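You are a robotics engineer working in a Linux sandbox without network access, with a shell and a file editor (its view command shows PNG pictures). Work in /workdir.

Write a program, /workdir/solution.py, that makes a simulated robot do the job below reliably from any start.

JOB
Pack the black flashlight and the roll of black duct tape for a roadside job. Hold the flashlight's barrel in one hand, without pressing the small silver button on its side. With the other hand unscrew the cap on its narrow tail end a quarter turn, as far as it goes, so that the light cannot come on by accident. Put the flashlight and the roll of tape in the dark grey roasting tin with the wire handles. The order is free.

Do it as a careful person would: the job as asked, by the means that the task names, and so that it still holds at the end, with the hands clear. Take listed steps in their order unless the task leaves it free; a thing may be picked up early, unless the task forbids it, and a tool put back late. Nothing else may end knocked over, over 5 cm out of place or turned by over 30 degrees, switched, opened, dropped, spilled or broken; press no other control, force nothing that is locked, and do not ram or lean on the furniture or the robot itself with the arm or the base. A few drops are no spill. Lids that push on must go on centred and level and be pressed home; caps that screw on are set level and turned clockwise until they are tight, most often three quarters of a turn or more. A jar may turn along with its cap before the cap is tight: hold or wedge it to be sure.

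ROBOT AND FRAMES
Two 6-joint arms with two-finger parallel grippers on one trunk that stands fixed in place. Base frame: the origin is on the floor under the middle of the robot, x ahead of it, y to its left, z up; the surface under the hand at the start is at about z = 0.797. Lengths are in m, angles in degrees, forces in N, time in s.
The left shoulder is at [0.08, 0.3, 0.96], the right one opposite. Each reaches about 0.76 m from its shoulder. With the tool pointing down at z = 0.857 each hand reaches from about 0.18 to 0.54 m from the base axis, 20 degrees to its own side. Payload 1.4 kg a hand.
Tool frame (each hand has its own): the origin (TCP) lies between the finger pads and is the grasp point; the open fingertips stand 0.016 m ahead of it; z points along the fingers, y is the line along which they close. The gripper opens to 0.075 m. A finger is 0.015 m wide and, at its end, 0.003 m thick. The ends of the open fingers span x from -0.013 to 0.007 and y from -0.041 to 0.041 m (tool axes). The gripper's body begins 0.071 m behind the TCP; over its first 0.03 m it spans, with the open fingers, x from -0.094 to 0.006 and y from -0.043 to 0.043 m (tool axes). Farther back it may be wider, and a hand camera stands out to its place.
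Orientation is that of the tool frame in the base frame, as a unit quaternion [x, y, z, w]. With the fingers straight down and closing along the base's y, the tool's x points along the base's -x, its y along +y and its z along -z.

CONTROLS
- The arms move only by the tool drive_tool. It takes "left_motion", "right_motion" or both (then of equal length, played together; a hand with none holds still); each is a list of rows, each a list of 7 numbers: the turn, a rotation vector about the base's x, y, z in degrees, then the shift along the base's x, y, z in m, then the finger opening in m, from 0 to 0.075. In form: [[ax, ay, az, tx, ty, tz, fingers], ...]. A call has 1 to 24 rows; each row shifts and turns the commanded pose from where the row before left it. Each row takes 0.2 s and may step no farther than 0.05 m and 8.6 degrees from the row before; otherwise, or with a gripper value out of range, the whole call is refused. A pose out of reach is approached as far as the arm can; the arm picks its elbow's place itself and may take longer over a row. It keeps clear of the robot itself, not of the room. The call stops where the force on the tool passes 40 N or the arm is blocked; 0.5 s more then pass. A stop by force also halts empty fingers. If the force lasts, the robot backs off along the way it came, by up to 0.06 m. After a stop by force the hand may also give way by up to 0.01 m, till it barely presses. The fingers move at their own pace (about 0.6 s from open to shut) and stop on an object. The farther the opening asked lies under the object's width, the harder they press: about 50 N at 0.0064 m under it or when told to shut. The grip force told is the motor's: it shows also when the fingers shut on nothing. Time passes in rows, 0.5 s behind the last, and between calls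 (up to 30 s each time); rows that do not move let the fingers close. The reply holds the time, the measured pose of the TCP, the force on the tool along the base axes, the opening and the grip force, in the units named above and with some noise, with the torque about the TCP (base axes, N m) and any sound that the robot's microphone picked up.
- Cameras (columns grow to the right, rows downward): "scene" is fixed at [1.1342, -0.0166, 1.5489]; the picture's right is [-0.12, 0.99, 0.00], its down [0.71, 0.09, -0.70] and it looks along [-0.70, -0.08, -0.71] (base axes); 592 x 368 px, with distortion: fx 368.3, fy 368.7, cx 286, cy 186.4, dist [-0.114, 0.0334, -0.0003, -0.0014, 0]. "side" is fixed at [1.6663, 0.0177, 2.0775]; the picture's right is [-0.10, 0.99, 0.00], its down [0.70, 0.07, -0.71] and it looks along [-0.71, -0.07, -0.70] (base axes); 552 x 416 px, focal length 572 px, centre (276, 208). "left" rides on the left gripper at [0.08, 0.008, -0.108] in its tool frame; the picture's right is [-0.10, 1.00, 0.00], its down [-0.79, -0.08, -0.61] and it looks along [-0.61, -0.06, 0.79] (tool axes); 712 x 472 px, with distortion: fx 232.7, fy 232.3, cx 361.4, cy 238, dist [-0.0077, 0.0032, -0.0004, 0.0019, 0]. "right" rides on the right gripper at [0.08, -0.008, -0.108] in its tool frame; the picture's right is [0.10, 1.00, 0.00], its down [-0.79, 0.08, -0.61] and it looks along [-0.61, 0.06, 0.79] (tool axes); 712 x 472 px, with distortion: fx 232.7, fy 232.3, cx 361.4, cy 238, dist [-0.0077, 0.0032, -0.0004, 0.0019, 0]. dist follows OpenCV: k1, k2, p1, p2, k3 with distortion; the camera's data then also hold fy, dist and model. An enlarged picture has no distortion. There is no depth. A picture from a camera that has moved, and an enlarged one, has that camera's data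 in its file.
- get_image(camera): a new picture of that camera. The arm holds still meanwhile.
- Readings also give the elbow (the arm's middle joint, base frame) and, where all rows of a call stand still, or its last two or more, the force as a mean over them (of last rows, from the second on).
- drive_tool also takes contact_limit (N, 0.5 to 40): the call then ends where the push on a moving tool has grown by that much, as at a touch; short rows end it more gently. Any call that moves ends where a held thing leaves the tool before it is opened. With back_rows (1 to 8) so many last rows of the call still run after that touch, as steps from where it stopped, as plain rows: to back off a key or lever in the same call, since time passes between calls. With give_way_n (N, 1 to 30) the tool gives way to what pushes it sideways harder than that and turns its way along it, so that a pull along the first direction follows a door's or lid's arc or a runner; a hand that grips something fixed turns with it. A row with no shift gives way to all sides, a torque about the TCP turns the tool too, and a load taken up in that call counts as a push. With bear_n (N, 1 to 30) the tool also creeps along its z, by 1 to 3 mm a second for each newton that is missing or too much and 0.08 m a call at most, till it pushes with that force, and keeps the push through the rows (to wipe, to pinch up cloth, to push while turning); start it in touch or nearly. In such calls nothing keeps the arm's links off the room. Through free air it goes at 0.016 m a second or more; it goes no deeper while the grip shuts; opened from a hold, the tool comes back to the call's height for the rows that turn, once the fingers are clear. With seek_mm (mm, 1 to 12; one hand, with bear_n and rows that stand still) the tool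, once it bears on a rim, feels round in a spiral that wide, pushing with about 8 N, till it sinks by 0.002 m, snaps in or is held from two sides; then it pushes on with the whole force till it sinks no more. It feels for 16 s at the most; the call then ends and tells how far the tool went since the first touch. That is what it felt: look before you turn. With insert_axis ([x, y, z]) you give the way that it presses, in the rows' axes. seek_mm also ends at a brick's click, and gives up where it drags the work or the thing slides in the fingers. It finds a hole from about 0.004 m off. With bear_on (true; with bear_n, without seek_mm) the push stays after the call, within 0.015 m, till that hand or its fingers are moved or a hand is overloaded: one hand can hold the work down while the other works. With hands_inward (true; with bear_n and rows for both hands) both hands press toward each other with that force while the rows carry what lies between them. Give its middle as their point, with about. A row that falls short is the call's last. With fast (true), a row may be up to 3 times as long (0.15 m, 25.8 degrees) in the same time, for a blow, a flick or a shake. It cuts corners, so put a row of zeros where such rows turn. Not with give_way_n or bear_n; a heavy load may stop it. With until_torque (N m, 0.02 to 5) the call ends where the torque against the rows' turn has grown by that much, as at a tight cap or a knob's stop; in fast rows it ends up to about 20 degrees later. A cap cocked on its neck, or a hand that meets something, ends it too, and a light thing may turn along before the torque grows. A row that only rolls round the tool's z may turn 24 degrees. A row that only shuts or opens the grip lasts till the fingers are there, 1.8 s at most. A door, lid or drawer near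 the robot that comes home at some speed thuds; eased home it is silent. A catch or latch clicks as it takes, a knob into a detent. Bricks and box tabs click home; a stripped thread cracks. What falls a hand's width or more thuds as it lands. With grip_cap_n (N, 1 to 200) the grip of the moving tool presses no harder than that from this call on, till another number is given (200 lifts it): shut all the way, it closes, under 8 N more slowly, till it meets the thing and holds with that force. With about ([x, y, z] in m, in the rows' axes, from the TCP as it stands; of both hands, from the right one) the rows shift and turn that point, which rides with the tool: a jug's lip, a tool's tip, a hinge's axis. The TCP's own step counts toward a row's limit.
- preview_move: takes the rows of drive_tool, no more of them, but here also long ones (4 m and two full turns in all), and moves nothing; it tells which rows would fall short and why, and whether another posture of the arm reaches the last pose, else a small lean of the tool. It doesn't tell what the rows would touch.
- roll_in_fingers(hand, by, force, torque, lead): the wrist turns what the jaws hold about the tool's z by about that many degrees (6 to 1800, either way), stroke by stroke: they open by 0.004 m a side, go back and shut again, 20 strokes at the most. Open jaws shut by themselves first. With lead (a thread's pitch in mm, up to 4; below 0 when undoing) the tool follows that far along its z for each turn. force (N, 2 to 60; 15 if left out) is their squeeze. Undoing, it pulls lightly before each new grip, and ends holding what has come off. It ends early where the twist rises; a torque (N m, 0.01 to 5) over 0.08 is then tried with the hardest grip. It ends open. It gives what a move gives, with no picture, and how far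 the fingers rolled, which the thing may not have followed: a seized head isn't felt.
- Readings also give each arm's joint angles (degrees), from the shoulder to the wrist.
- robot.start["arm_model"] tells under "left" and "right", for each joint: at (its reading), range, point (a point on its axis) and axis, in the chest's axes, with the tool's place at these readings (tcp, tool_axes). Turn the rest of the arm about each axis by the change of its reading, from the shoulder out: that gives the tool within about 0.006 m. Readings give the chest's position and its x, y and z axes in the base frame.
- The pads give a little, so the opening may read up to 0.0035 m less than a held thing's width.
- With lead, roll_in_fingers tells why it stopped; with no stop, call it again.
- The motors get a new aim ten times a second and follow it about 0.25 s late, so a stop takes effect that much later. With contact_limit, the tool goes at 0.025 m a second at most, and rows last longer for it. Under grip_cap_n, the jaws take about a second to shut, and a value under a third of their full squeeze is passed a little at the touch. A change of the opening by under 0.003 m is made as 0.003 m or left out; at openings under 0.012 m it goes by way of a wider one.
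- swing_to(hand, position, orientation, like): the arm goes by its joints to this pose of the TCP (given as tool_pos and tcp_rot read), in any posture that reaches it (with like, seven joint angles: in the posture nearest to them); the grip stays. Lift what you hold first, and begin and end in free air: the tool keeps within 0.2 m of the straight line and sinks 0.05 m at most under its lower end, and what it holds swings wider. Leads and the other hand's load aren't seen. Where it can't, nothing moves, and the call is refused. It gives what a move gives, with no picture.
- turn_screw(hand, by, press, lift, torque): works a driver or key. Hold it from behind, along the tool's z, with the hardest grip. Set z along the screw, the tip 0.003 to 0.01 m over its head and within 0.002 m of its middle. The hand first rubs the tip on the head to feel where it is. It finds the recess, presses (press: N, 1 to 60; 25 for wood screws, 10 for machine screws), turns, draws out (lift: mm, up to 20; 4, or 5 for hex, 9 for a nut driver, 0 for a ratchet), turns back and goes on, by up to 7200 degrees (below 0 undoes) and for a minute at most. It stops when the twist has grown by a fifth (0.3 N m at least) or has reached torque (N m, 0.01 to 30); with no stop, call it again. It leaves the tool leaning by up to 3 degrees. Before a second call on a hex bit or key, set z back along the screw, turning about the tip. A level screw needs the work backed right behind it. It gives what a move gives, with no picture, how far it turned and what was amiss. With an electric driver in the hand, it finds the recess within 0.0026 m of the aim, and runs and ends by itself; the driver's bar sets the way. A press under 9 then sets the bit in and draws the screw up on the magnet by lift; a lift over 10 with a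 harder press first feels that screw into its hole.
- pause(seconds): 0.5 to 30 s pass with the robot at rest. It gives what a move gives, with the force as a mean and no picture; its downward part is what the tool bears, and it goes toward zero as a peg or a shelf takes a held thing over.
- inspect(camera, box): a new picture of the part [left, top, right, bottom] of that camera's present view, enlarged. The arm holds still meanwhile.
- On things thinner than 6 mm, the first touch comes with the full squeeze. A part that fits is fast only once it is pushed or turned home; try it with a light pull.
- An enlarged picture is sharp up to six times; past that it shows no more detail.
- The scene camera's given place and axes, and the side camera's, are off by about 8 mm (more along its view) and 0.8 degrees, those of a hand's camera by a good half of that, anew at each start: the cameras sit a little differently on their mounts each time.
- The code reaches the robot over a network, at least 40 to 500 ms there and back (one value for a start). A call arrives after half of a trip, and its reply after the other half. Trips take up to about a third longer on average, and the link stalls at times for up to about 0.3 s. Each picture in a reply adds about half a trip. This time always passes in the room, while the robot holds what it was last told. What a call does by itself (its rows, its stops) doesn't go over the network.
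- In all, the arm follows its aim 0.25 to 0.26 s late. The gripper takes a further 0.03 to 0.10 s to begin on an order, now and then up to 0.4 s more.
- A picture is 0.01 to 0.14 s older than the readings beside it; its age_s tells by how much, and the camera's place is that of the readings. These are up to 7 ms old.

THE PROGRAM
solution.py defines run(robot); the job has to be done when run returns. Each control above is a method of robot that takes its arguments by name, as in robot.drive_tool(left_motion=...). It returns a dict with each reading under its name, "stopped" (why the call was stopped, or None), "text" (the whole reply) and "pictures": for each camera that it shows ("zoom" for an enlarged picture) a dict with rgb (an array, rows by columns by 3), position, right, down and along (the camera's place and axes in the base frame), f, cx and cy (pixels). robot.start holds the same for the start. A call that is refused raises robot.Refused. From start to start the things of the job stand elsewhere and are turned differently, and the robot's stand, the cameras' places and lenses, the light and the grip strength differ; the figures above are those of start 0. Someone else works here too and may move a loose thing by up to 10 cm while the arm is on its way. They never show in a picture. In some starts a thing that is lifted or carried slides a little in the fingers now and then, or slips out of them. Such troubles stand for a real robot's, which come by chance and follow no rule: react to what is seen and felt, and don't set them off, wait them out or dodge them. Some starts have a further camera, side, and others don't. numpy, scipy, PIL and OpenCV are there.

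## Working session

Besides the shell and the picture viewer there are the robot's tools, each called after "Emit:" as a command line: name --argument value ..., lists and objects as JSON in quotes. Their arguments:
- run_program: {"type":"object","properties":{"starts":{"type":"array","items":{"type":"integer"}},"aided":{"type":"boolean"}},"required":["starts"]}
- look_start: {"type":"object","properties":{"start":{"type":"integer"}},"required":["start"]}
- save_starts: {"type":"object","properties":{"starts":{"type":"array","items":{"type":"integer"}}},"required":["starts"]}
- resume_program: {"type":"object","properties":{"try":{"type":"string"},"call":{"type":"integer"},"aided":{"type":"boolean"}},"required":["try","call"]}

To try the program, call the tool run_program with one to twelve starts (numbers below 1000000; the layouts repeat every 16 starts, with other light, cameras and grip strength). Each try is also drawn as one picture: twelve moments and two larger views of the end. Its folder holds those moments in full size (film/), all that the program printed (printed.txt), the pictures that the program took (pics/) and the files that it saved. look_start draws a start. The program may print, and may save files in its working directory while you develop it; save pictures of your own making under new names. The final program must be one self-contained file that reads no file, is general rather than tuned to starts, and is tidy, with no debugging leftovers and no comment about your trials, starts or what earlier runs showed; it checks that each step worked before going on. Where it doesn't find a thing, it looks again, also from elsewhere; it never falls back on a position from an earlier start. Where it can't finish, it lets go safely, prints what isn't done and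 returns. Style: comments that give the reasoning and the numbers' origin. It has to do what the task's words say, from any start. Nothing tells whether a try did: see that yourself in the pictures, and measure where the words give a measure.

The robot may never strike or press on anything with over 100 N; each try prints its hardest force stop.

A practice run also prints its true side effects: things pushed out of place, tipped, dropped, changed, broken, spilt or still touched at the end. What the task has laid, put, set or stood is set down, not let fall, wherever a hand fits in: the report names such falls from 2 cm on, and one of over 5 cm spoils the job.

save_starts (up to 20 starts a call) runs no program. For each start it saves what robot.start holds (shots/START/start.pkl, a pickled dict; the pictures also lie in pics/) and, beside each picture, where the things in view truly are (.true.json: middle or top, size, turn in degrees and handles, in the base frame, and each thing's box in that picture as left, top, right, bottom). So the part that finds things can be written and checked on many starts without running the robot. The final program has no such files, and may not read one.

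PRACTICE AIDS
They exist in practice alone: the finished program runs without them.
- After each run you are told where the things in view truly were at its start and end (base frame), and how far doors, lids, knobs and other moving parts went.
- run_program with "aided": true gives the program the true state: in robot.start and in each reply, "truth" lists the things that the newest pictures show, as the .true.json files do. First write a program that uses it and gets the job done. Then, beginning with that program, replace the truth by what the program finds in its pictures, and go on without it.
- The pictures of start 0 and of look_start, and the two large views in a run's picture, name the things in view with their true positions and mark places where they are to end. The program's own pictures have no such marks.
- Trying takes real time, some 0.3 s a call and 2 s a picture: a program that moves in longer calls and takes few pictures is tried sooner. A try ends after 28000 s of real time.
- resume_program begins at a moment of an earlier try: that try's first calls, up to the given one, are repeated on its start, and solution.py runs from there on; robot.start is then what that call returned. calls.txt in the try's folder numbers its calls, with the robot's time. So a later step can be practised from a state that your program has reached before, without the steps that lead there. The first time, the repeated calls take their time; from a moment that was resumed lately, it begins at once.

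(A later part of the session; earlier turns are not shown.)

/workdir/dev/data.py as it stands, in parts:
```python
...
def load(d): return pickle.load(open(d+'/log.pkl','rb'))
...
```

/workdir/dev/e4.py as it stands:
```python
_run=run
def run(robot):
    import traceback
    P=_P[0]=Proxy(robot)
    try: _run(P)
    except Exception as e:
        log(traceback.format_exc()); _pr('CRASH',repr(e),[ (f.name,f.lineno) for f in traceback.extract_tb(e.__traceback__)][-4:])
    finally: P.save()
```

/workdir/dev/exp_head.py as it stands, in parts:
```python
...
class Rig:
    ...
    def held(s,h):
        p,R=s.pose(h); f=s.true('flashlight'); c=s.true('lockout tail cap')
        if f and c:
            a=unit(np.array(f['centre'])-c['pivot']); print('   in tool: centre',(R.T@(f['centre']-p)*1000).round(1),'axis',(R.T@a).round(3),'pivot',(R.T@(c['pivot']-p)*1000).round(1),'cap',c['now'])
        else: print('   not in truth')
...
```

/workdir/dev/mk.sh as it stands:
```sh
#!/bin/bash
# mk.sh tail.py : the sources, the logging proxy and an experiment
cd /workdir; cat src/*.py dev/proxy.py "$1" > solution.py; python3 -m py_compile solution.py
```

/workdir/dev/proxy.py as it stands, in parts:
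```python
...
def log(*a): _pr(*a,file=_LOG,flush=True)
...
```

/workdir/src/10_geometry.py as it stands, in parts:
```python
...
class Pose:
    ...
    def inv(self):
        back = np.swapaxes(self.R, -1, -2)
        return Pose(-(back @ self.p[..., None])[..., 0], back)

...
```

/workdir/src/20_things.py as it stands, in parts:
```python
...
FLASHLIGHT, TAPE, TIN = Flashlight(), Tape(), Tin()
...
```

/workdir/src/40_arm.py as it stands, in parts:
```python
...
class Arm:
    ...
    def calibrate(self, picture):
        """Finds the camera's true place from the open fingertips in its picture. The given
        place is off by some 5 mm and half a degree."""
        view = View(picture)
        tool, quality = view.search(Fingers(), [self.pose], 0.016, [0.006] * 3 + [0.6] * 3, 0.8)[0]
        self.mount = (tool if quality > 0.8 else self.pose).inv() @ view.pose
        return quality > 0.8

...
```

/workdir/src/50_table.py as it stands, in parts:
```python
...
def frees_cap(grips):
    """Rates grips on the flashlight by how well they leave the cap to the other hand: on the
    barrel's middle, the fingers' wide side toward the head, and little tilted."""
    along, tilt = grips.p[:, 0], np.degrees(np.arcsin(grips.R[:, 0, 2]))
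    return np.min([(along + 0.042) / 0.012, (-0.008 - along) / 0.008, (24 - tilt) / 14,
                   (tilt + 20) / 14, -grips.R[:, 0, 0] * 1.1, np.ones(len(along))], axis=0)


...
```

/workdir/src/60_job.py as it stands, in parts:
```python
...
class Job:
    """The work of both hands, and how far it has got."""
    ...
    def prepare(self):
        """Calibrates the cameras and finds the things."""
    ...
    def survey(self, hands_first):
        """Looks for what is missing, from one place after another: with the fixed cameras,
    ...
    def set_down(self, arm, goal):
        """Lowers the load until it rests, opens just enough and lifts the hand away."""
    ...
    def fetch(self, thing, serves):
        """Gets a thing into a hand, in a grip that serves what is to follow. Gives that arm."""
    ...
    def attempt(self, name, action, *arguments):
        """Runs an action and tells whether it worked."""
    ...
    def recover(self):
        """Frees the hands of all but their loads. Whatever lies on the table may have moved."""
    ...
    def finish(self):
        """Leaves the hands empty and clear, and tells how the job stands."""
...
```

```bash
cd /workdir; for s in 108 3 14; do echo "######## $s"; grep -n -E "^(==|--|DROP)|AIM" runs/030_start$s/log.txt | cut -c1-150 | awk '!/== (survey|recover)/' | sed -n 1,60p; done
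```

```text
######## 108
21:== unscrew #10
22:-- route flashlight 0.99 left pick direct None
23:== pick left flashlight  #10
47:-- route flashlight 1.00 left held direct ('held', array([-23.4,  -0.2,  -0.3]), array([ 1., -3.,  0.]))
60:== unscrew #40
61:-- route flashlight 0.99 left pick direct None
62:== pick left flashlight  #40
84:-- route flashlight 1.00 left held direct ('held', array([-25.3,  -0.3,   0.1]), array([-0., -0.,  0.]))
108:== twist #84
117:== twist #92
128:== pack flashlight #101
129:-- route flashlight 0.58 left held relay ('held', array([-25. ,  -0.3,  -1.6]), array([-0., -1.,  0.]))
130:== lay left  #101
146:-- route flashlight 0.81 left pick direct None
147:== pick left flashlight  #116
171:-- route flashlight 0.84 left held direct ('held', array([-24.4,   0.2,   0.7]), array([ -1., -32.,   0.]))
172:== lay_in_tin left #138
185:== pack flashlight #145
186:-- route flashlight 0.77 left pick direct None
187:== pick left flashlight  #145
209:-- route flashlight 0.88 left held direct ('held', array([-22.9,   0.1,   1.9]), array([ -1., -25.,   0.]))
210:== lay_in_tin left #164
214:DROP flashlight
454:== pack flashlight #370
455:-- route flashlight 0.99 right pick direct None
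456:== pick right flashlight  #370
480:-- route flashlight 0.99 right held direct ('held', array([-26.5,   0. ,  -1.4]), array([0., 0., 1.]))
481:== lay_in_tin right #393
495:  AIM flashlight error [ 4. -3. -0.] move [ -2.   6. -78.] turn [ 4. -1. -1.] inside [-54.  -6. -31.]
508:  AIM flashlight error [ 3. -4.  1.] move [  1.  -1. -59.] turn [ 1. -1. -1.] inside [-54.  -6. -31.]
522:== look_in_tin #415
530:== pack tape #418
531:-- route tape -1.12 left pick direct None
532:== haul #418
556:-- route tape 0.18 left pick relay None
557:== pick left tape  #441
576:-- route tape 0.18 left held relay ('held', array([-42.8,  21.4, -15.9]), array([ -11.,   -5., -104.]))
577:== lay left  #459
595:-- route tape 0.26 right pick direct None
596:== pick right tape  #476
602:-- route tape 0.25 right pick direct None
603:== pick right tape  #481
611:-- route tape 0.18 left pick relay None
612:== pick left tape  #487
636:-- route tape 0.18 left held relay ('held', array([ -4.4, -47.9,   8.4]), array([  0., -11.,   1.]))
637:== lay left  #510
656:-- route tape 0.26 right pick direct None
657:== pick right tape  #528
663:-- route tape 0.25 right pick direct None
664:== pick right tape  #533
683:-- route tape 0.27 right held direct ('held', array([ 24.8,  40.4, -16.8]), array([ 46., -14., 144.]))
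684:== lay_in_tin right #551
687:DROP tape
704:== pack tape #564
705:-- route tape 0.27 right pick direct None
706:== haul #564
723:-- route tape 0.24 right pick direct None
724:== pick right tape  #579
745:-- route tape 0.28 right held direct ('held', array([-44. ,  19.2, -10.6]), array([  5., -29.,  61.]))
746:== lay_in_tin right #599
######## 3
23:== unscrew #11
24:-- route flashlight 0.99 left pick direct None
25:== pick left flashlight  #11
49:-- route flashlight 1.00 left held direct ('held', array([-23.9,  -0.5,  -2.1]), array([ 0., -1.,  0.]))
75:== twist #59
83:== twist #66
94:== pack flashlight #75
95:-- route flashlight 0.60 left held relay ('held', array([-23.8,  -0.4,  -3.9]), array([ 0., -3.,  0.]))
96:== lay left  #75
111:-- route flashlight 0.88 left pick direct None
112:== pick left flashlight  #89
134:-- route flashlight 0.89 left held direct ('held', array([-24.2,  -0.5,   0.7]), array([  0., -23.,  -0.]))
135:== lay_in_tin left #110
140:DROP flashlight
193:== pack flashlight #157
194:-- route flashlight -3.83 left pick direct None
293:== pack flashlight #242
294:-- route flashlight 0.94 right pick direct None
295:== pick right flashlight  #242
349:== pack flashlight #285
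350:-- route flashlight -3.76 left pick direct None
447:== pack flashlight #368
448:-- route flashlight 0.95 right pick direct None
449:== pick right flashlight  #368
500:== pack flashlight #408
501:-- route flashlight -3.73 left pick direct None
562:== pack flashlight #458
563:-- route flashlight 0.80 right pick direct None
564:== pick right flashlight  #458
619:== pack flashlight #502
620:-- route flashlight -3.76 left pick direct None
667:== pack tape #539
668:-- route tape -1.04 left pick relay None
669:== haul #539
694:-- route tape 0.85 left pick direct None
695:== pick left tape  #563
713:-- route tape 0.87 left held direct ('held', array([-44.2,  16.4, -12.8]), array([ -27.,  -19., -103.]))
714:== lay_in_tin left #580
719:DROP tape
837:== pack tape #686
838:-- route tape 0.84 left pick direct None
839:== pick left tape  #686
860:-- route tape 0.87 left held direct ('held', array([-46. , -10.4, -14.9]), array([-21., -23., -71.]))
861:== lay_in_tin left #706
876:  AIM tape error [-1. -2.  5.] move [  8. -13. -70.] turn [-1. -1.  1.] inside [56. -4.  2.]
892:  AIM tape error [ 0. -1. -1.] move [  0.   4. -65.] turn [-0.  1. -0.] inside [56. -4.  2.]
984:== pack tape #798
985:-- route tape 0.57 left held relay ('held', array([-46.2, -10.5, -15.2]), array([-21., -24., -71.]))
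986:== lay left  #798
1005:-- route tape 0.84 left pick direct None
1006:== pick left tape  #816
1025:-- route tape 0.87 left held direct ('held', array([ -3.2,  47.6, -14.1]), array([  2., -31.,  -0.]))
1026:== lay_in_tin left #834
1042:  AIM tape error [ 4. -2.  2.] move [ 14.  -9. -69.] turn [3. 2. 1.] inside [56.  8.  2.]
1055:  AIM tape error [ 1. -1.  1.] move [ -3.   1. -61.] turn [3. 3. 0.] inside [56.  8.  2.]
1144:== pack tape #921
1145:-- route tape 0.71 left held direct ('held', array([ -5.4,  47.8, -10.4]), array([  4., -24.,  -1.]))
1146:== lay_in_tin left #921
1161:  AIM tape error [3. 1. 2.] move [ 16. -11. -74.] turn [-3.  0.  2.] inside [60. 12.  2.]
1175:  AIM tape error [ 2. -0.  1.] move [  3.   2. -58.] turn [ 1.  1. -0.] inside [60. 12.  2.]
######## 14
21:== unscrew #11
22:-- route flashlight 0.96 left pick direct None
23:== pick left flashlight  #11
46:-- route flashlight 1.00 left held direct ('held', array([-22.7,  -0.7,  -1.3]), array([ 1., -9.,  0.]))
67:== twist #53
75:== twist #60
90:== pack flashlight #73
91:-- route flashlight 0.71 left held direct ('held', array([-22.6,  -0.6,  -1.7]), array([ 1., -9.,  0.]))
92:== lay_in_tin left #73
96:DROP flashlight
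167:== pack flashlight #135
168:-- route flashlight 0.06 right pick direct None
169:== pick right flashlight  #135
360:== pack flashlight #298
361:-- route flashlight -0.44 right pick relay None
370:== pack flashlight #302
371:-- route flashlight -0.44 right pick relay None
379:== pack flashlight #305
380:-- route flashlight -0.44 right pick relay None
388:== pack flashlight #308
389:-- route flashlight -0.44 right pick relay None
397:== pack flashlight #311
398:-- route flashlight -0.44 right pick relay None
406:== pack tape #314
407:-- route tape -2.54 left pick relay None
408:== haul #314
434:-- route tape 0.85 left pick direct None
435:== pick left tape  #339
455:-- route tape 0.80 left held direct ('held', array([ -4.7, -47.2, -13.7]), array([ -1., -30.,  -1.]))
456:== lay_in_tin left #358
460:DROP tape
472:== pack tape #368
473:-- route tape 0.85 right pick direct None
474:== pick right tape  #368
481:-- route tape 0.87 right pick direct None
482:== pick right tape  #374
505:-- route tape 0.90 right held direct ('held', array([-46.7,   7.8, -13.5]), array([ 16., -18.,  72.]))
506:== lay_in_tin right #394
520:  AIM tape error [ 1.  2. -3.] move [-15.   5. -85.] turn [-0.  1.  0.] inside [-16.   4.   2.]
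535:  AIM tape error [ 6. -9.  3.] move [  3. -11. -55.] turn [ 0.  3. -0.] inside [-16.   4.   2.]
552:== look_in_tin #421
```

```bash
cd /workdir; sed -n 140,194p runs/030_start3/log.txt | grep -v "^  #" | cut -c1-190; echo; sed -n 285,305p runs/030_start3/log.txt | grep -v "^  #"| cut -c1-190
```

```text
DROP flashlight
== recover #116
== survey  #116
  find #118 tin q=0.87 3.2s p[ 495 -126  849] h94 t0 true[ 504 -130  822] y93
  Ztrack #119 tin q=0.84 0.1s p[ 495 -124  851] h93 t0 off[0.8 2.4 1.7] rot[ 0.1  0.1 -0.1] true[ 504 -130  822] y93
  Ztrack #119 tin q=0.76 1.1s p[ 492 -128  847] h94 t1 off[-1.1 -0.2 -0.1] rot[-0.1  0.4  0.2] true[ 504 -130  822] tilt0
  find #118 flashlight q=0.67 7.1s p[685 -80 817] h-87 t2 true[500 -78 818] cap89.6
  Ztrack #120 flashlight q=0.50 0.2s p[685 -78 818] h-87 t2 off[0.5 1.6 1.8] rot[ 0.   0.1 -0.1] true[500 -78 818] cap89.6
  Ztrack #121 flashlight q=0.42 0.2s p[ 687 -389  817] h-86 t3 off[-0.2 34.2  2. ] rot[-0.  -0.1  1.2] true[500 -78 818] cap89.6
  Ztrack #122 flashlight q=0.45 0.2s p[686 -56 824] h87 t2 off[ 1.7 10.2  9.4] rot[0.  0.2 0. ] true[500 -78 818] cap89.6
  Ztrack #123 flashlight q=0.40 0.2s p[ 682 -149  818] h-92 t2 off[1.1 2.1 5.9] rot[-0.  -0.1  0.2] true[500 -78 818] cap89.6
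  find #118 flashlight q=0.64 7.4s p[689 -54 841] h91 t18 true[500 -78 818] cap89.6
  Ztrack #124 flashlight q=0.58 0.3s p[689 -53 838] h91 t14 off[-0.5  1.3 -2.2] rot[ 0.4 -4.  -0.9] true[500 -78 818] cap89.6
  Ztrack #125 flashlight q=0.63 0.3s p[688 -58 829] h-89 t7 off[0.5 4.9 3.1] rot[-0.1  1.5 -0.5] true[500 -78 818] cap89.6
  Ztrack #126 flashlight q=0.47 0.3s p[ 687 -282  847] h-88 t16 off[1.1 7.9 8.4] rot[ 3.2  7.9 -2.4] true[500 -78 818] cap89.6
  Ztrack #127 flashlight q=0.46 0.3s p[ 684 -287  827] h98 t18 off[-0.2 -0.3 -2.6] rot[ 0.6 -0.2  0.2] true[500 -78 818] cap89.6
  Ztrack #128 flashlight q=0.55 0.4s p[688 -78 829] h-90 t10 off[ 3.5 37.  -3.7] rot[ 0.9 -3.1  5. ] true[500 -78 818] cap89.6
  find #118 tape q=0.89 0.4s p[709 107 852] h3 t0 true[720 100 824] tilt0
  Ztrack #129 tape q=0.93 0.0s p[709 107 851] h5 t1 off[-0.4  0.2 -0.7] rot[-0.2  0.   1.9] true[720 100 824] tilt0
  Zfind #130 flashlight q=0.60 6.1s p[476 -57 814] h-32 t2 true[500 -78 818] cap89.6
  Ztrack #131 flashlight q=0.48 0.2s p[470 -60 808] h-30 t3 off[-5.2 -2.8 -5.4] rot[ 0.  -0.3  1.7] true[500 -78 818] cap89.6
  Ztrack #132 flashlight q=0.43 0.2s p[459 -43 816] h130 t2 off[-3.7 -2.3  0.2] rot[-0.  -0.  -5.8] true[500 -78 818] cap89.6
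  Ztrack #133 flashlight q=0.38 0.3s p[787 -37 813] h-164 t2 off[-1.7  7.   0.7] rot[-0.   0.   5.7] true[500 -78 818] cap89.6
  Ztrack #134 flashlight q=0.40 0.2s p[691 146 824] h-95 t2 off[12.  -1.3 10.4] rot[-0.   0.1 -3.1] true[500 -78 818] cap89.6
  Zfind #130 flashlight q=0.77 7.8s p[501 -64 826] h-23 t20 true[500 -78 818] cap89.6
  Ztrack #135 flashlight q=0.68 0.3s p[477 -56 825] h-21 t23 off[-24.4   8.   -1.5] rot[-1.6 -3.4  1.9] true[500 -78 818] cap89.6
  Ztrack #136 flashlight q=0.41 0.2s p[678 -10 806] h119 t29 off[-10.1   8.3 -15.5] rot[1.  9.3 6. ] true[500 -78 818] cap89.6
  Ztrack #137 flashlight q=0.34 0.3s p[693  -4 827] h127 t36 off[ -9.3   3.8 -18. ] rot[-1.1 -1.7  0.8] true[500 -78 818] cap89.6
  find #139 flashlight q=0.62 12.8s p[ 839 -302  808] h159 t5 true[500 -78 818] cap89.6
  Ztrack #140 flashlight q=0.64 0.3s p[ 894 -328  774] h157 t6 off[ 55.  -26.2 -34.2] rot[-0.  -1.1 -1.9] true[500 -78 818] cap89.6
  Ztrack #141 flashlight q=0.58 0.4s p[ 791 -329  818] h107 t1 off[ 1.9  1.6 -1.6] rot[-0.1  1.2 -2.4] true[500 -78 818] cap89.6
  Ztrack #142 flashlight q=0.67 0.3s p[ 820 -231  859] h176 t6 off[-69.7  21.9  31.7] rot[-0.2 -5.1 -3.4] true[500 -78 818] cap89.6
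  Ztrack #143 flashlight q=0.57 0.3s p[ 839 -340  793] h127 t8 off[ 9.4 -5.7 -6.3] rot[ 0.1 -2.9  4.2] true[500 -78 818] cap89.6
  find #139 flashlight q=0.00 11.9s p[622  34 853] h11 t21 true[500 -78 818] cap89.6
  Ztrack #144 flashlight q=0.47 0.3s p[646  82 846] h-94 t16 off[ 1.1  0.1 -0.1] rot[-0.1  1.3  1.5] true[500 -78 818] cap89.6
  Ztrack #145 flashlight q=0.43 0.4s p[647 149 827] h-108 t14 off[ 13.5  22.3 -11.2] rot[ 2.2 -2.4 -3.2] true[500 -78 818] cap89.6
  Ztrack #146 flashlight q=0.42 0.3s p[ 733 -132  756] h105 t14 off[ 70.7  -7.1 -62.9] rot[-8.4  9.4 -7.9] true[500 -78 818] cap89.6
  find #148 flashlight q=0.62 12.6s p[671 146 808] h-95 t3 true[500 -78 818] cap89.6
  Ztrack #149 flashlight q=0.70 0.3s p[721 209 762] h-89 t4 off[ 49.8  62.7 -45.7] rot[-1.2  7.   6.1] true[500 -78 818] cap89.6
  Ztrack #150 flashlight q=0.58 0.4s p[ 793 -331  817] h109 t2 off[ 7.4  1.9 -4.4] rot[-0.1  1.6 -2.3] true[500 -78 818] cap89.6
  Ztrack #151 flashlight q=0.51 0.3s p[ 732 -256  756] h98 t5 off[ 37.2  -0.1 -37.2] rot[-0.1 -0.8  6.9] true[500 -78 818] cap89.6
  Ztrack #152 flashlight q=0.49 0.4s p[ 733 -265  755] h96 t4 off[ 58.6 -28.2 -54.9] rot[-0.1 -0.8  4.9] true[500 -78 818] cap89.6
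  find #148 flashlight q=0.50 13.2s p[464 -90 845] h166 t33 true[500 -78 818] cap89.6
  Ztrack #153 flashlight q=0.54 0.5s p[467 -94 841] h172 t33 off[ 2.4 -4.4 -3.7] rot[-0.3  0.2  5.7] true[500 -78 818] cap89.6
  track #154 flashlight q=0.61 0.5s p[468 -60 802] h121 t33 off[ 11.6   5.3 -17.4] rot[ 0.4 -1.2  0.1] true[500 -78 818] cap89.6
  track #155 flashlight q=0.65 0.4s p[494 -67 779] h-40 t17 off[  1.7  25.6 -37.3] rot[  0.2 -25.9  -8.5] true[500 -78 818] cap89.6
  Ztrack #156 flashlight q=0.46 0.3s p[ 717 -254  768] h106 t12 off[ 61.6 -48.2 -58.2] rot[ 2.8  9.5 -7.2] true[500 -78 818] cap89.6
  Ztrack #157 flashlight q=0.51 0.4s p[ 722 -262  764] h106 t12 off[ 70.9 -17.7 -68.2] rot[-0.9  5.9  0.3] true[500 -78 818] cap89.6
== pack flashlight #157
-- route flashlight -3.83 left pick direct None

  Ztrack #236 flashlight q=0.55 0.4s p[ 732 -538  758] h91 t3 off[ 52.7 -21.1 -51.9] rot[ 0.8 -0.3  2.2] true[500 -78 818] cap89.6
  find #233 flashlight q=0.61 7.3s p[ 501 -101  817] h16 t36 true[500 -78 818] cap89.6
  track #237 flashlight q=0.68 0.3s p[517 -67 782] h9 t32 off[ 16.5  34.  -34.5] rot[ 0.4 -4.5 -5.6] true[500 -78 818] cap89.6
  track #238 flashlight q=0.67 0.4s p[473 -87 824] h124 t19 off[-2.8  0.5  1.7] rot[-0.3 -3.1  4.3] true[500 -78 818] cap89.6
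  track #239 flashlight q=0.67 0.3s p[491 -80 808] h-41 t11 off[  6.   15.1 -11.2] rot[ 0.4  7.8 19. ] true[500 -78 818] cap89.6
  track #240 flashlight q=0.71 0.4s p[475 -84 821] h125 t18 off[ -8.7 -14.2  16.9] rot[-0.2 -1.3 -0.2] true[500 -78 818] cap89.6
  Ztrack #241 flashlight q=0.70 0.4s p[474 -80 819] h129 t15 off[ 13.6  14.6 -12.6] rot[ 0.5 -1.9 -1. ] true[500 -78 818] cap89.6
  Ztrack #242 flashlight q=0.56 0.4s p[473 -91 827] h171 t24 off[ 11.4  28.  -22.3] rot[ 1.2  1.7 -8.3] true[500 -78 818] cap89.6
== pack flashlight #242
-- route flashlight 0.94 right pick direct None
== pick right flashlight  #242
  track #245 flashlight q=0.45 0.4s p[473 -68 858] h138 t3 off[-1.6 16.  23.7] rot[  0.  -19.5  14.1] true[500 -78 818] cap89.6
  find #245 flashlight q=0.42 2.2s p[590 -87 820] h94 t4 true[500 -78 818] cap89.6
== recover #245
== survey  #245
  find #248 tin q=0.88 3.0s p[ 495 -126  849] h94 t0 true[ 504 -130  822] y93
  Ztrack #249 tin q=0.84 0.1s p[ 495 -124  851] h93 t0 off[0.8 2.4 1.7] rot[ 0.1  0.1 -0.2] true[ 504 -130  822] y93
```

```bash
cd /workdir; sed -n 96,200p runs/030_start14/log.txt | awk 'NR<=20 || NR>=64' | cut -c1-200
```

```text
DROP flashlight
  #77 130s L 1x d[0 0 0] r[0 0 0] -> [456.6 -12.1 899.5] q [ 39  55  42  70  86 -24] F [ 6 -4 -1] w 0.05 0 {'grip_cap_n': 200.0} ['heard: thud'] 
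  #78 131s L 1x d[0 0 0] r[0 0 0] -> [459.  -14.8 906.9] q [ 39  54  42  69  86 -24] F [ 7 -5  2] w 0.0 38 {'grip_cap_n': 200.0}  
== recover #78
== survey  #78
  #79 136s L 19x d[-129  575   80] r[ -2   1 108] -> [332.1 557.6 995.1] q [-43  18  80  66  91   1] F [-6 -6 -5] w 0.0 38   
  find #80 tin q=0.92 3.0s p[521 -13 825] h176 t1 true[518 -33 822] y176
  Ztrack #81 tin q=0.88 0.1s p[520 -10 819] h176 t2 off[-1.   3.2 -6.5] rot[ 0.8 -0.3  0.2] true[518 -33 822] y176
  Ztrack #81 tin q=0.67 1.1s p[534 -29 848] h176 t1 off[ 5.  -5.2  0.8] rot[-0.4 -0.1  0. ] true[518 -33 822] tilt0
  find #80 flashlight q=0.65 6.5s p[ 702 -162  814] h-92 t2 true[453 -36 818] cap89.9
  Ztrack #82 flashlight q=0.44 0.2s p[ 705 -153  826] h-92 t2 off[ 3.   8.5 11.4] rot[-0.   0.2  0. ] true[453 -36 818] cap89.9
  Ztrack #83 flashlight q=0.38 0.2s p[704  92 812] h92 t2 off[ 0.7  1.2 -0.7] rot[-0.   0.1  0.1] true[453 -36 818] cap89.9
  Ztrack #84 flashlight q=0.44 0.2s p[706  97 810] h-87 t3 off[ 1.3 13.7 -3.9] rot[-0.  -0.1  1.3] true[453 -36 818] cap89.9
  find #80 flashlight q=0.73 8.3s p[ 704 -180  841] h-96 t31 true[453 -36 818] cap89.9
  Ztrack #85 flashlight q=0.53 0.3s p[ 707 -158  838] h-96 t31 off[ 2.4 22.4 -3.1] rot[0.1 0.  0.7] true[453 -36 818] cap89.9
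  Ztrack #86 flashlight q=0.53 0.3s p[708  94 855] h95 t34 off[ 0.5 -5.4 10.8] rot[-1.7 -0.3  1.5] true[453 -36 818] cap89.9
  Ztrack #87 flashlight q=0.52 0.4s p[ 708 -184  876] h-92 t19 off[ 0.  31.8 -9. ] rot[ 3.8 10.4 -4. ] true[453 -36 818] cap89.9
  Ztrack #88 flashlight q=0.54 0.4s p[ 705 -167  832] h-98 t42 off[ -2.4 -10.4 -15.4] rot[ 2.9  3.5 -2.9] true[453 -36 818] cap89.9
  Ztrack #89 flashlight q=0.40 0.3s p[745 111 832] h-52 t34 off[ -0.5  13.8 -20.4] rot[ 1.4  0.9 -0.1] true[453 -36 818] cap89.9
  find #80 tape q=0.82 0.4s p[771 166 850] h-2 t0 true[755 165 824] tilt0
  #129 289s R 17x d[167 462 -24] r[ 2 -1 57] -> [ 499.1 -100.9  958.9] q [24 48 41 76 91 12] F [-12  -6  -6] w 0.0503 0   
  find #130 flashlight q=0.61 14.0s p[ 850 -309  809] h160 t4 true[453 -36 818] cap89.9
  Ztrack #131 flashlight q=0.70 0.3s p[ 858 -316  800] h160 t8 off[ 7.8 -6.6 -8.7] rot[ 0.2 -3.6 -0.3] true[453 -36 818] cap89.9
  Ztrack #132 flashlight q=0.64 0.4s p[ 864 -406  794] h111 t8 off[ 18.8 -28.   -8. ] rot[-0.  -5.2  9.7] true[453 -36 818] cap89.9
  Ztrack #133 flashlight q=0.55 0.4s p[ 799 -339  819] h104 t0 off[-0.3  1.9  0.5] rot[ 0.   1.4 -3.2] true[453 -36 818] cap89.9
  find #130 flashlight q=0.48 13.0s p[428 -49 849] h-72 t21 true[453 -36 818] cap89.9
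  track #134 flashlight q=0.79 0.4s p[450 -36 830] h-60 t8 off[ 22.   12.3 -18.4] rot[-1.6 13.5 12.7] true[453 -36 818] cap89.9
  Ztrack #135 flashlight q=0.41 0.4s p[ 651 -209  837] h101 t15 off[ 5.6 -3.3 -5.4] rot[-0.5  3.6 -5.4] true[453 -36 818] cap89.9
== pack flashlight #135
-- route flashlight 0.06 right pick direct None
== pick right flashlight  #135
  #136 327s R 18x d[-56  77 -45] r[ 14   1 108] -> [445.2 -23.3 905. ] q [ 32  50  50  80  65 -88] F [4 3 0] w 0.0503 0   
  #137 329s R 1x d[0 0 0] r[0 0 0] -> [445.6 -23.8 904.6] q [ 32  50  50  80  65 -88] F [1 0 0] w 0.0503 0 {'grip_cap_n': 200.0}  
  track #138 flashlight q=0.77 0.4s p[453 -35 823] h-58 t4 off[3.4 1.6 9.3] rot[-0.1 -1.9  2. ] true[453 -36 818] cap89.9
  find #138 flashlight q=0.54 2.1s p[451 -32 823] h128 t2 true[453 -36 818] cap89.9
  #139 333s R 5x d[  0   1 -37] r[-1 -1  2] -> [444.6 -20.7 873.4] q [ 33  50  58  73  66 -90] F [8 3 1] w 0.0503 0   
  #140 334s R 1x d[ 1 -2 -4] r[-1  0  0] -> [444.4 -22.5 872.8] q [ 32  50  57  73  66 -90] F [-5 -3  0] w 0.0503 0   
  #141 335s R 1x d[ 1  0 -4] r[0 0 0] -> [445.7 -21.7 871.7] q [ 33  50  57  72  66 -90] F [-9 -5  0] w 0.0503 0   
  #142 336s R 1x d[ 0 -1 -3] r[0 0 0] -> [445.4 -22.7 866.8] q [ 32  50  57  72  66 -90] F [-5 -3  0] w 0.0503 0   
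  track #143 flashlight q=0.79 0.4s p[454 -35 822] h-58 t4 off[ 0.5 -0.6 -1.2] rot[0.  0.5 0.1] true[453 -36 818] cap89.9
  find #143 flashlight q=0.59 2.0s p[440 -16 813] h127 t1 true[453 -36 818] cap89.9
  #144 339s R 1x d[  0   0 -12] r[0 0 0] -> [447.4 -21.7 859.7] q [ 32  51  59  70  66 -90] F [0 1 1] w 0.0503 0   
  #145 340s R 1x d[ -1  -1 -12] r[0 0 0] -> [446.9 -23.2 846.8] q [ 32  51  61  68  66 -90] F [4 3 2] w 0.0503 0   
  #146 341s R 1x d[  0   0 -12] r[0 0 0] -> [446.4 -22.4 833.6] q [ 32  52  63  66  66 -90] F [6 4 0] w 0.0503 0   
  track #147 flashlight q=0.66 0.4s p[466 -52 827] h-58 t2 off[ 11.9 -16.5   4.9] rot[ 0.  2. -0.] true[453 -36 818] cap89.9
  find #147 flashlight q=0.61 1.9s p[443 -17 816] h-57 t5 true[453 -36 818] cap89.9
  #148 344s R 1x d[ 3 -3 -4] r[0 0 0] -> [446.4 -24.6 829. ] q [ 32  52  63  65  66 -90] F [-4 -2  1] w 0.0503 0   
  #149 345s R 1x d[ 3 -3 -4] r[0 0 0] -> [449.  -29.7 824.7] q [ 32  53  63  65  66 -91] F [-5 -3  0] w 0.0503 0   
  #150 346s R 1x d[ 3 -3 -4] r[0 0 0] -> [452.3 -32.4 820.9] q [ 31  53  63  65  66 -92] F [-2  0  0] w 0.0503 0   
  #151 347s R 1x d[ 3 -3 -4] r[0 0 0] -> [454.7 -34.7 819.1] q [ 31  54  62  65  66 -92] F [-6 -2  0] w 0.0503 0   
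  #152 347s R 1x d[ 2 -3 -4] r[0 0 0] -> [456.4 -35.4 818.9] q [ 30  54  62  65  66 -92] F [-5 -2  2] w 0.0503 0   
  #153 348s R 1x d[ 0  0 -4] r[0 0 0] -> [456.5 -35.3 818.7] q [ 30  54  62  65  66 -92] F [-3  0  4] w 0.0503 0   
  #154 349s R 1x d[0 0 6] r[0 0 0] -> [456.3 -35.5 819.1] q [ 30  54  62  65  66 -92] F [-6 -2  1] w 0.0503 0   
  #155 351s R 1x d[0 0 0] r[0 0 0] -> [457.  -36.2 818.9] q [ 30  54  62  65  66 -92] F [-7 -2  1] w 0.0281 53 {'grip_cap_n': 200.0}  
== recover #155
  #156 352s R 1x d[0 0 0] r[0 0 0] -> [455.4 -35.8 819.6] q [ 30  54  62  66  66 -92] F [0 0 0] w 0.044 0 {'grip_cap_n': 200.0}  
== survey  #156
  #157 354s R 5x d[ 0  0 95] r[ 1 -1  0] -> [456.4 -41.4 897.7] q [ 30  51  49  81  66 -93] F [-4 -3 -4] w 0.044 0   
  #158 355s R 1x d[-1  6 17] r[ 1 -1  0] -> [457.9 -37.  914.6] q [ 30  50  47  83  66 -92] F [-2 -2 -4] w 0.044 0   
  #159 360s R 24x d[-122 -497   69] r[ -14    3 -159] -> [ 337.1 -528.   995.4] q [-39  15  83  67  90  -3] F [1 0 0] w 0.044 0   
  #160 361s R 2x d[ -6 -26   4] r[ 0 -1 -8] -> [ 330.4 -553.   998.1] q [-43  17  80  67  91   1] F [0 2 0] w 0.044 0   
  #161 362s R 1x d[  0  -7 -11] r[ 1  0 -1] -> [ 329.5 -561.9  991. ] q [-44  18  80  66  91   1] F [0 1 0] w 0.044 0   
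```

```bash
cd /workdir; cat dev/lk.py; python3 dev/lk.py 030_start3 2 - 118 135 154 245 2>&1 | tail -2; cp view/lk.png view/a3.png; python3 dev/lk.py 030_start14 2 - 80 138 143 147 | tail -1
```

```text
import sys,cv2,glob,numpy as np
# lk.py rundir cols crop(x0,y0,x1,y1|-) n n n ...
d=glob.glob('/workdir/runs/'+sys.argv[1]+'*')[0]; cols=int(sys.argv[2]); crop=None if sys.argv[3]=='-' else list(map(int,sys.argv[3].split(',')))
ims=[]
for n in sys.argv[4:]:
    im=cv2.imread('%s/looks/%03d.jpg'%(d,int(n)))
    if crop: im=im[crop[1]:crop[3],crop[0]:crop[2]].copy(); cv2.putText(im,n,(3,14),0,0.5,(0,255,255),1)
    w=1400//cols; ims.append(cv2.resize(im,(w,int(w*(im.shape[0]/im.shape[1] if crop else 472/712))),interpolation=cv2.INTER_AREA if im.shape[1]>w else cv2.INTER_CUBIC))
while len(ims)%cols: ims.append(ims[0]*0)
cv2.imwrite('/workdir/view/lk.png',np.vstack([np.hstack(ims[i:i+cols]) for i in range(0,len(ims),cols)]))
```

View /workdir/view/a3.png

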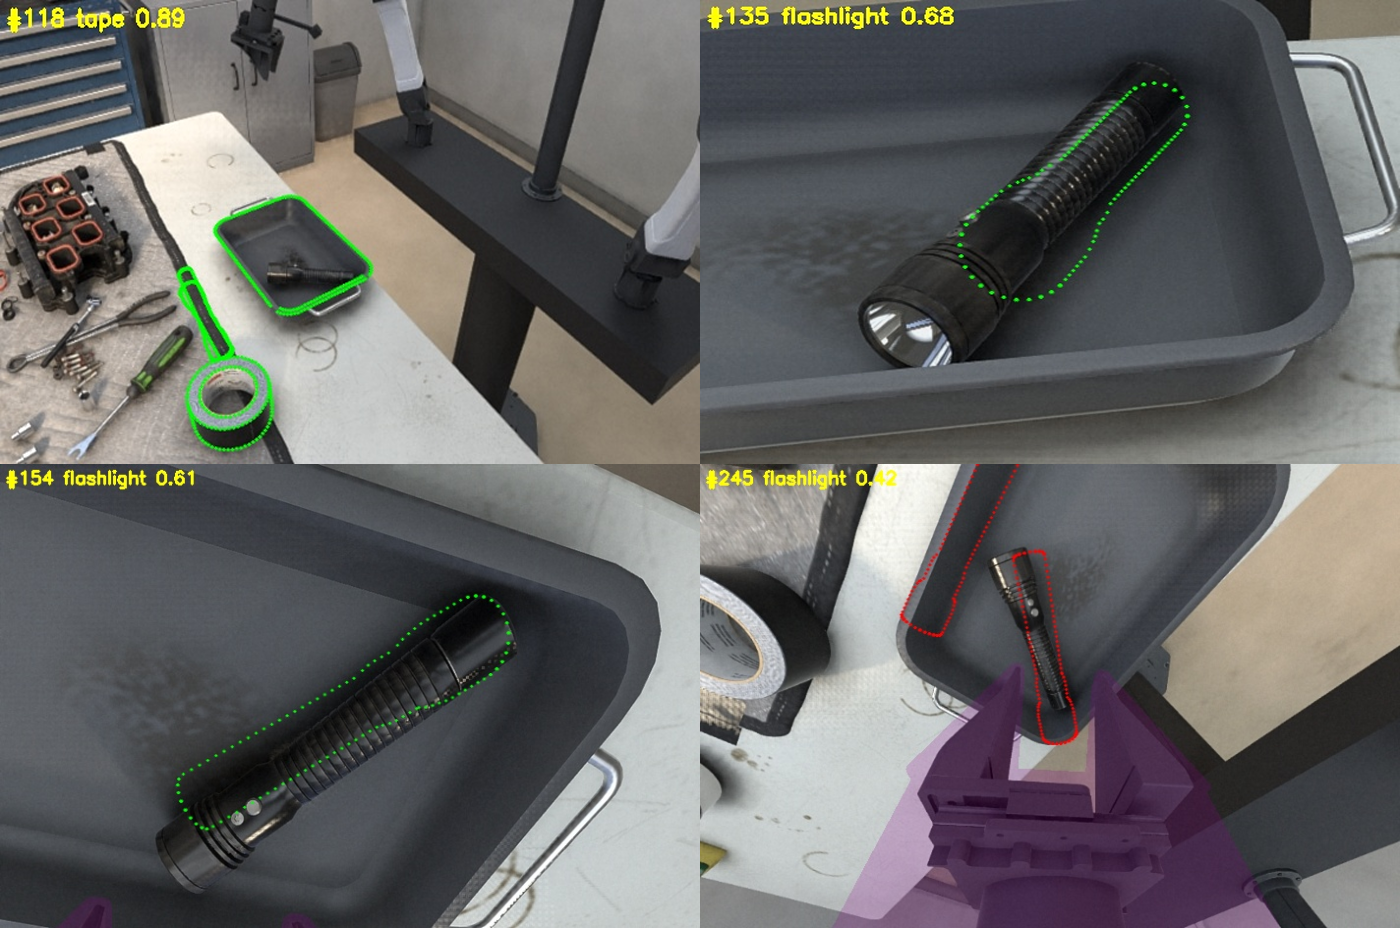

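View /workdir/view/lk.png

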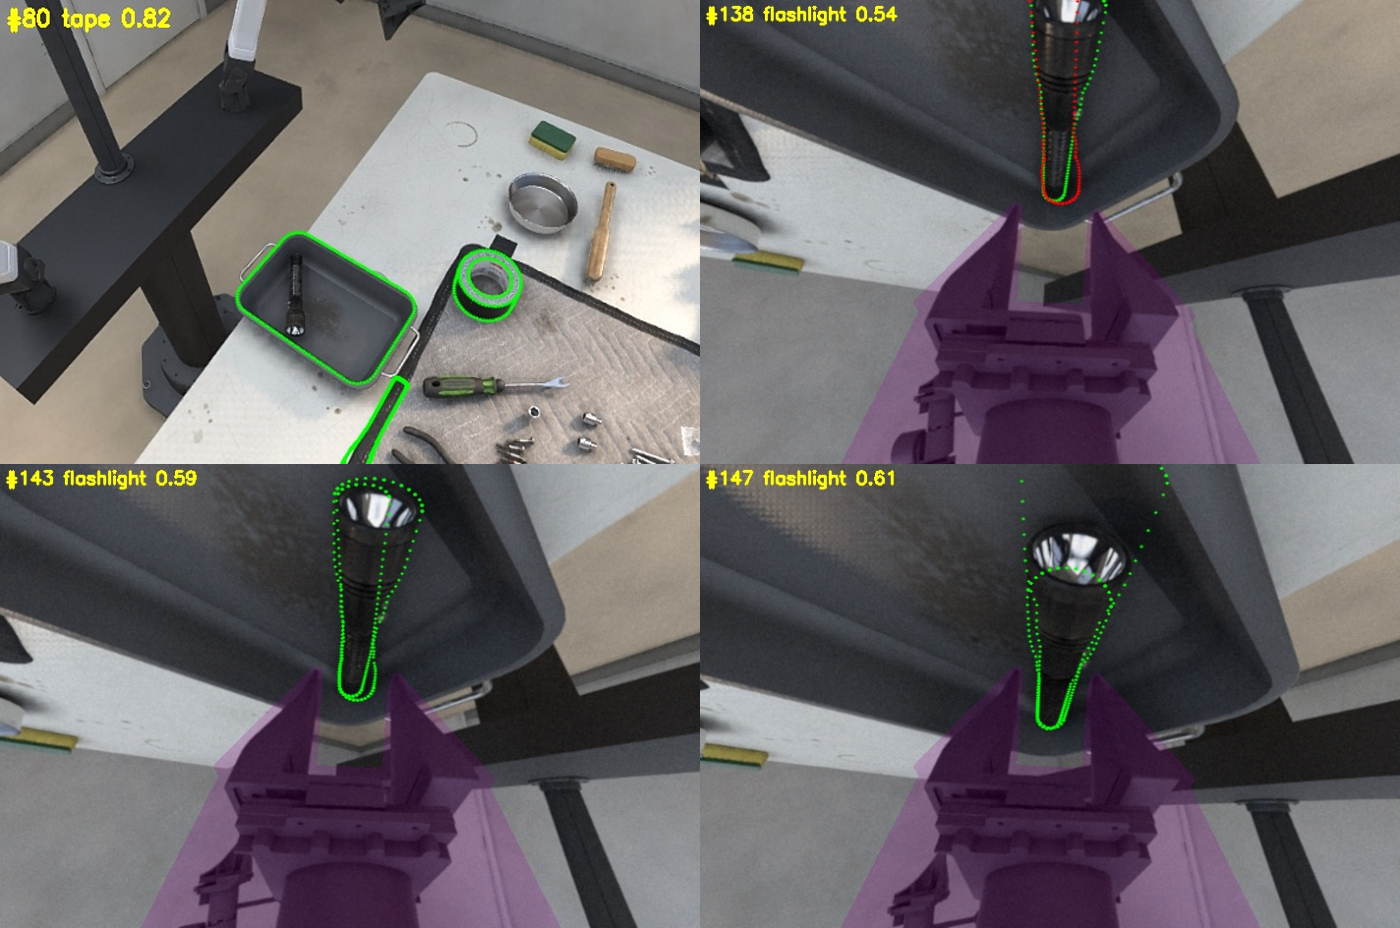

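```bash
cd /workdir; cat > dev/e7.py <<'E'
def run(robot):
    job=Job(robot); job.prepare()
    job.attempt('unscrew',job.unscrew); job.recover(); job.survey(False)
    was=job.table.poses[FLASHLIGHT]
    arm=job.fetch(FLASHLIGHT,lambda arm,g:frees_cap(g)-2.0*(arm is job.right))
    job.set_down(arm,was@arm.held.inv()); job.finish()
E
cat dev/e4.py >> dev/e7.py; dev/mk.sh dev/e7.py
```

```text
(no output)
```

Emit:
run_program --starts '[108]' --aided true

```text
start 108: the program ran to its end; ended at 123 s after 81 calls; force stops 0; side effects: flashlight is still touched; picture: runs/031_start108/film.png
truly, at the start (base frame, m): flashlight middle [0.522, 0.238, 0.814], turned 45.0 degrees; lockout tail cap middle [0.466, 0.294, 0.81], turned to -0.0 degrees (shut 0.0, open 90.0); roasting tin middle [0.521, -0.101, 0.822], turned -179.0 degrees; duct tape roll middle [0.72, 0.15, 0.824], turned -90.0 degrees; near second captive bolt middle [0.784, -0.368, 0.842], slid to -0.0 (shut 0.0, open 0.01); near left captive bolt middle [0.792, -0.227, 0.847], slid to -0.0 (shut 0.0, open 0.01); rail bolt middle [0.82, -0.347, 0.853], turned -90.0 degrees; steel parts dish middle [0.79, 0.46, 0.818], turned -90.0 degrees; port gasket middle [0.831, -0.288, 0.869], turned -90.0 degrees
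truly, at the end (base frame, m): flashlight middle [0.504, 0.386, 0.91], turned 91.0 degrees; lockout tail cap middle [0.424, 0.384, 0.906], turned to 90.0 degrees (shut 0.0, open 90.0); roasting tin middle [0.521, -0.101, 0.822], turned -179.0 degrees; duct tape roll middle [0.72, 0.15, 0.824], turned -90.0 degrees; flashlight button middle [0.521, 0.386, 0.927], slid to -0.0 (shut 0.0, open 0.002); steel parts dish middle [0.79, 0.46, 0.818], turned -90.0 degrees; sponge middle [0.76, 0.68, 0.813]
truly, parts that move: lockout tail cap turns from 0 (shut) to 90 (open) degrees: -0 at the start, -0 to 90 on the way, 90 at the end; near second captive bolt slides from 0 (shut) to 10 (open) mm: -0 at the start, -0 to -0 on the way, -0 at the end; near left captive bolt slides from 0 (shut) to 10 (open) mm: -0 at the start, -0 to -0 on the way, -0 at the end; flashlight button slides from 0 (shut) to 2 (open) mm: -0 at the start, -0 to -0 on the way, -0 at the end; pliers handle turns from 0 (shut) to 22 (open) degrees: -0 at the start, -0 to -0 on the way, -0 at the end
CRASH KeyError(<<run_path>.Flashlight object at 0x7f05154c92b0>) [('run', 1677), ('run', 1670)]
```

```bash
cd /workdir; cat > dev/e7.py <<'E'
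def run(robot):
    import pickle
    r=robot.drive_tool(left_motion=[[0,0,6,-0.003,-0.003,0.003,0.0]]*12); print(r['stopped'])
    r=robot.pause(seconds=4)
    robot.start=pickle.load(open('/workdir/runs/030_start108/log.pkl','rb'))['start']
    job=Job(robot); job.link.reading=robot.start
    for arm in job.arms: arm.calibrate(job.pictures[arm.side])
    job.link.reading=r; job.left.opening=0.0
    job.survey(False)
    was=job.table.poses[FLASHLIGHT]; print(was.p)
    arm=job.fetch(FLASHLIGHT,lambda arm,g:frees_cap(g)-2.0*(arm is job.right))
    job.set_down(arm,was@arm.held.inv()); job.finish()
E
cat dev/e4.py >> dev/e7.py; dev/mk.sh dev/e7.py
```

```text
(no output)
```

Emit:
resume_program --try "023_start108" --call 32 --aided true

```text
start 108: the program ran to its end; ended at 114 s after 45 calls; force stops 0; side effects: flashlight was let fall 4 cm into its place; picture: runs/032_start108/film.png
truly, at the start (base frame, m): flashlight middle [0.522, 0.238, 0.814], turned 45.0 degrees; lockout tail cap middle [0.466, 0.294, 0.81], turned to -0.0 degrees (shut 0.0, open 90.0); roasting tin middle [0.521, -0.101, 0.822], turned -179.0 degrees; duct tape roll middle [0.72, 0.15, 0.824], turned -90.0 degrees; near second captive bolt middle [0.784, -0.368, 0.842], slid to -0.0 (shut 0.0, open 0.01); near left captive bolt middle [0.792, -0.227, 0.847], slid to -0.0 (shut 0.0, open 0.01); rail bolt middle [0.82, -0.347, 0.853], turned -90.0 degrees; steel parts dish middle [0.79, 0.46, 0.818], turned -90.0 degrees; port gasket middle [0.831, -0.288, 0.869], turned -90.0 degrees
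truly, at the end (base frame, m): flashlight middle [0.511, 0.291, 0.814], turned -93.0 degrees; lockout tail cap middle [0.431, 0.297, 0.81], turned to 0.0 degrees (shut 0.0, open 90.0); roasting tin middle [0.521, -0.101, 0.822], turned -179.0 degrees; duct tape roll middle [0.72, 0.15, 0.824], turned -90.0 degrees
truly, parts that move: lockout tail cap turns from 0 (shut) to 90 (open) degrees: -0 at the start, -0 to -0 on the way, 0 at the end; near second captive bolt slides from 0 (shut) to 10 (open) mm: -0 at the start, -0 to -0 on the way, -0 at the end; near left captive bolt slides from 0 (shut) to 10 (open) mm: -0 at the start, -0 to -0 on the way, -0 at the end; flashlight button slides from 0 (shut) to 2 (open) mm: -0 at the start, -0 to -0 on the way, -0 at the end
stopped in row 8 (left hand): the held thing left the tool; the commanded pose is now the measured one
[0.5094 0.3258 0.8137]
Not done: unscrew the cap; put the flashlight in the tin; put the tape in the tin.
```

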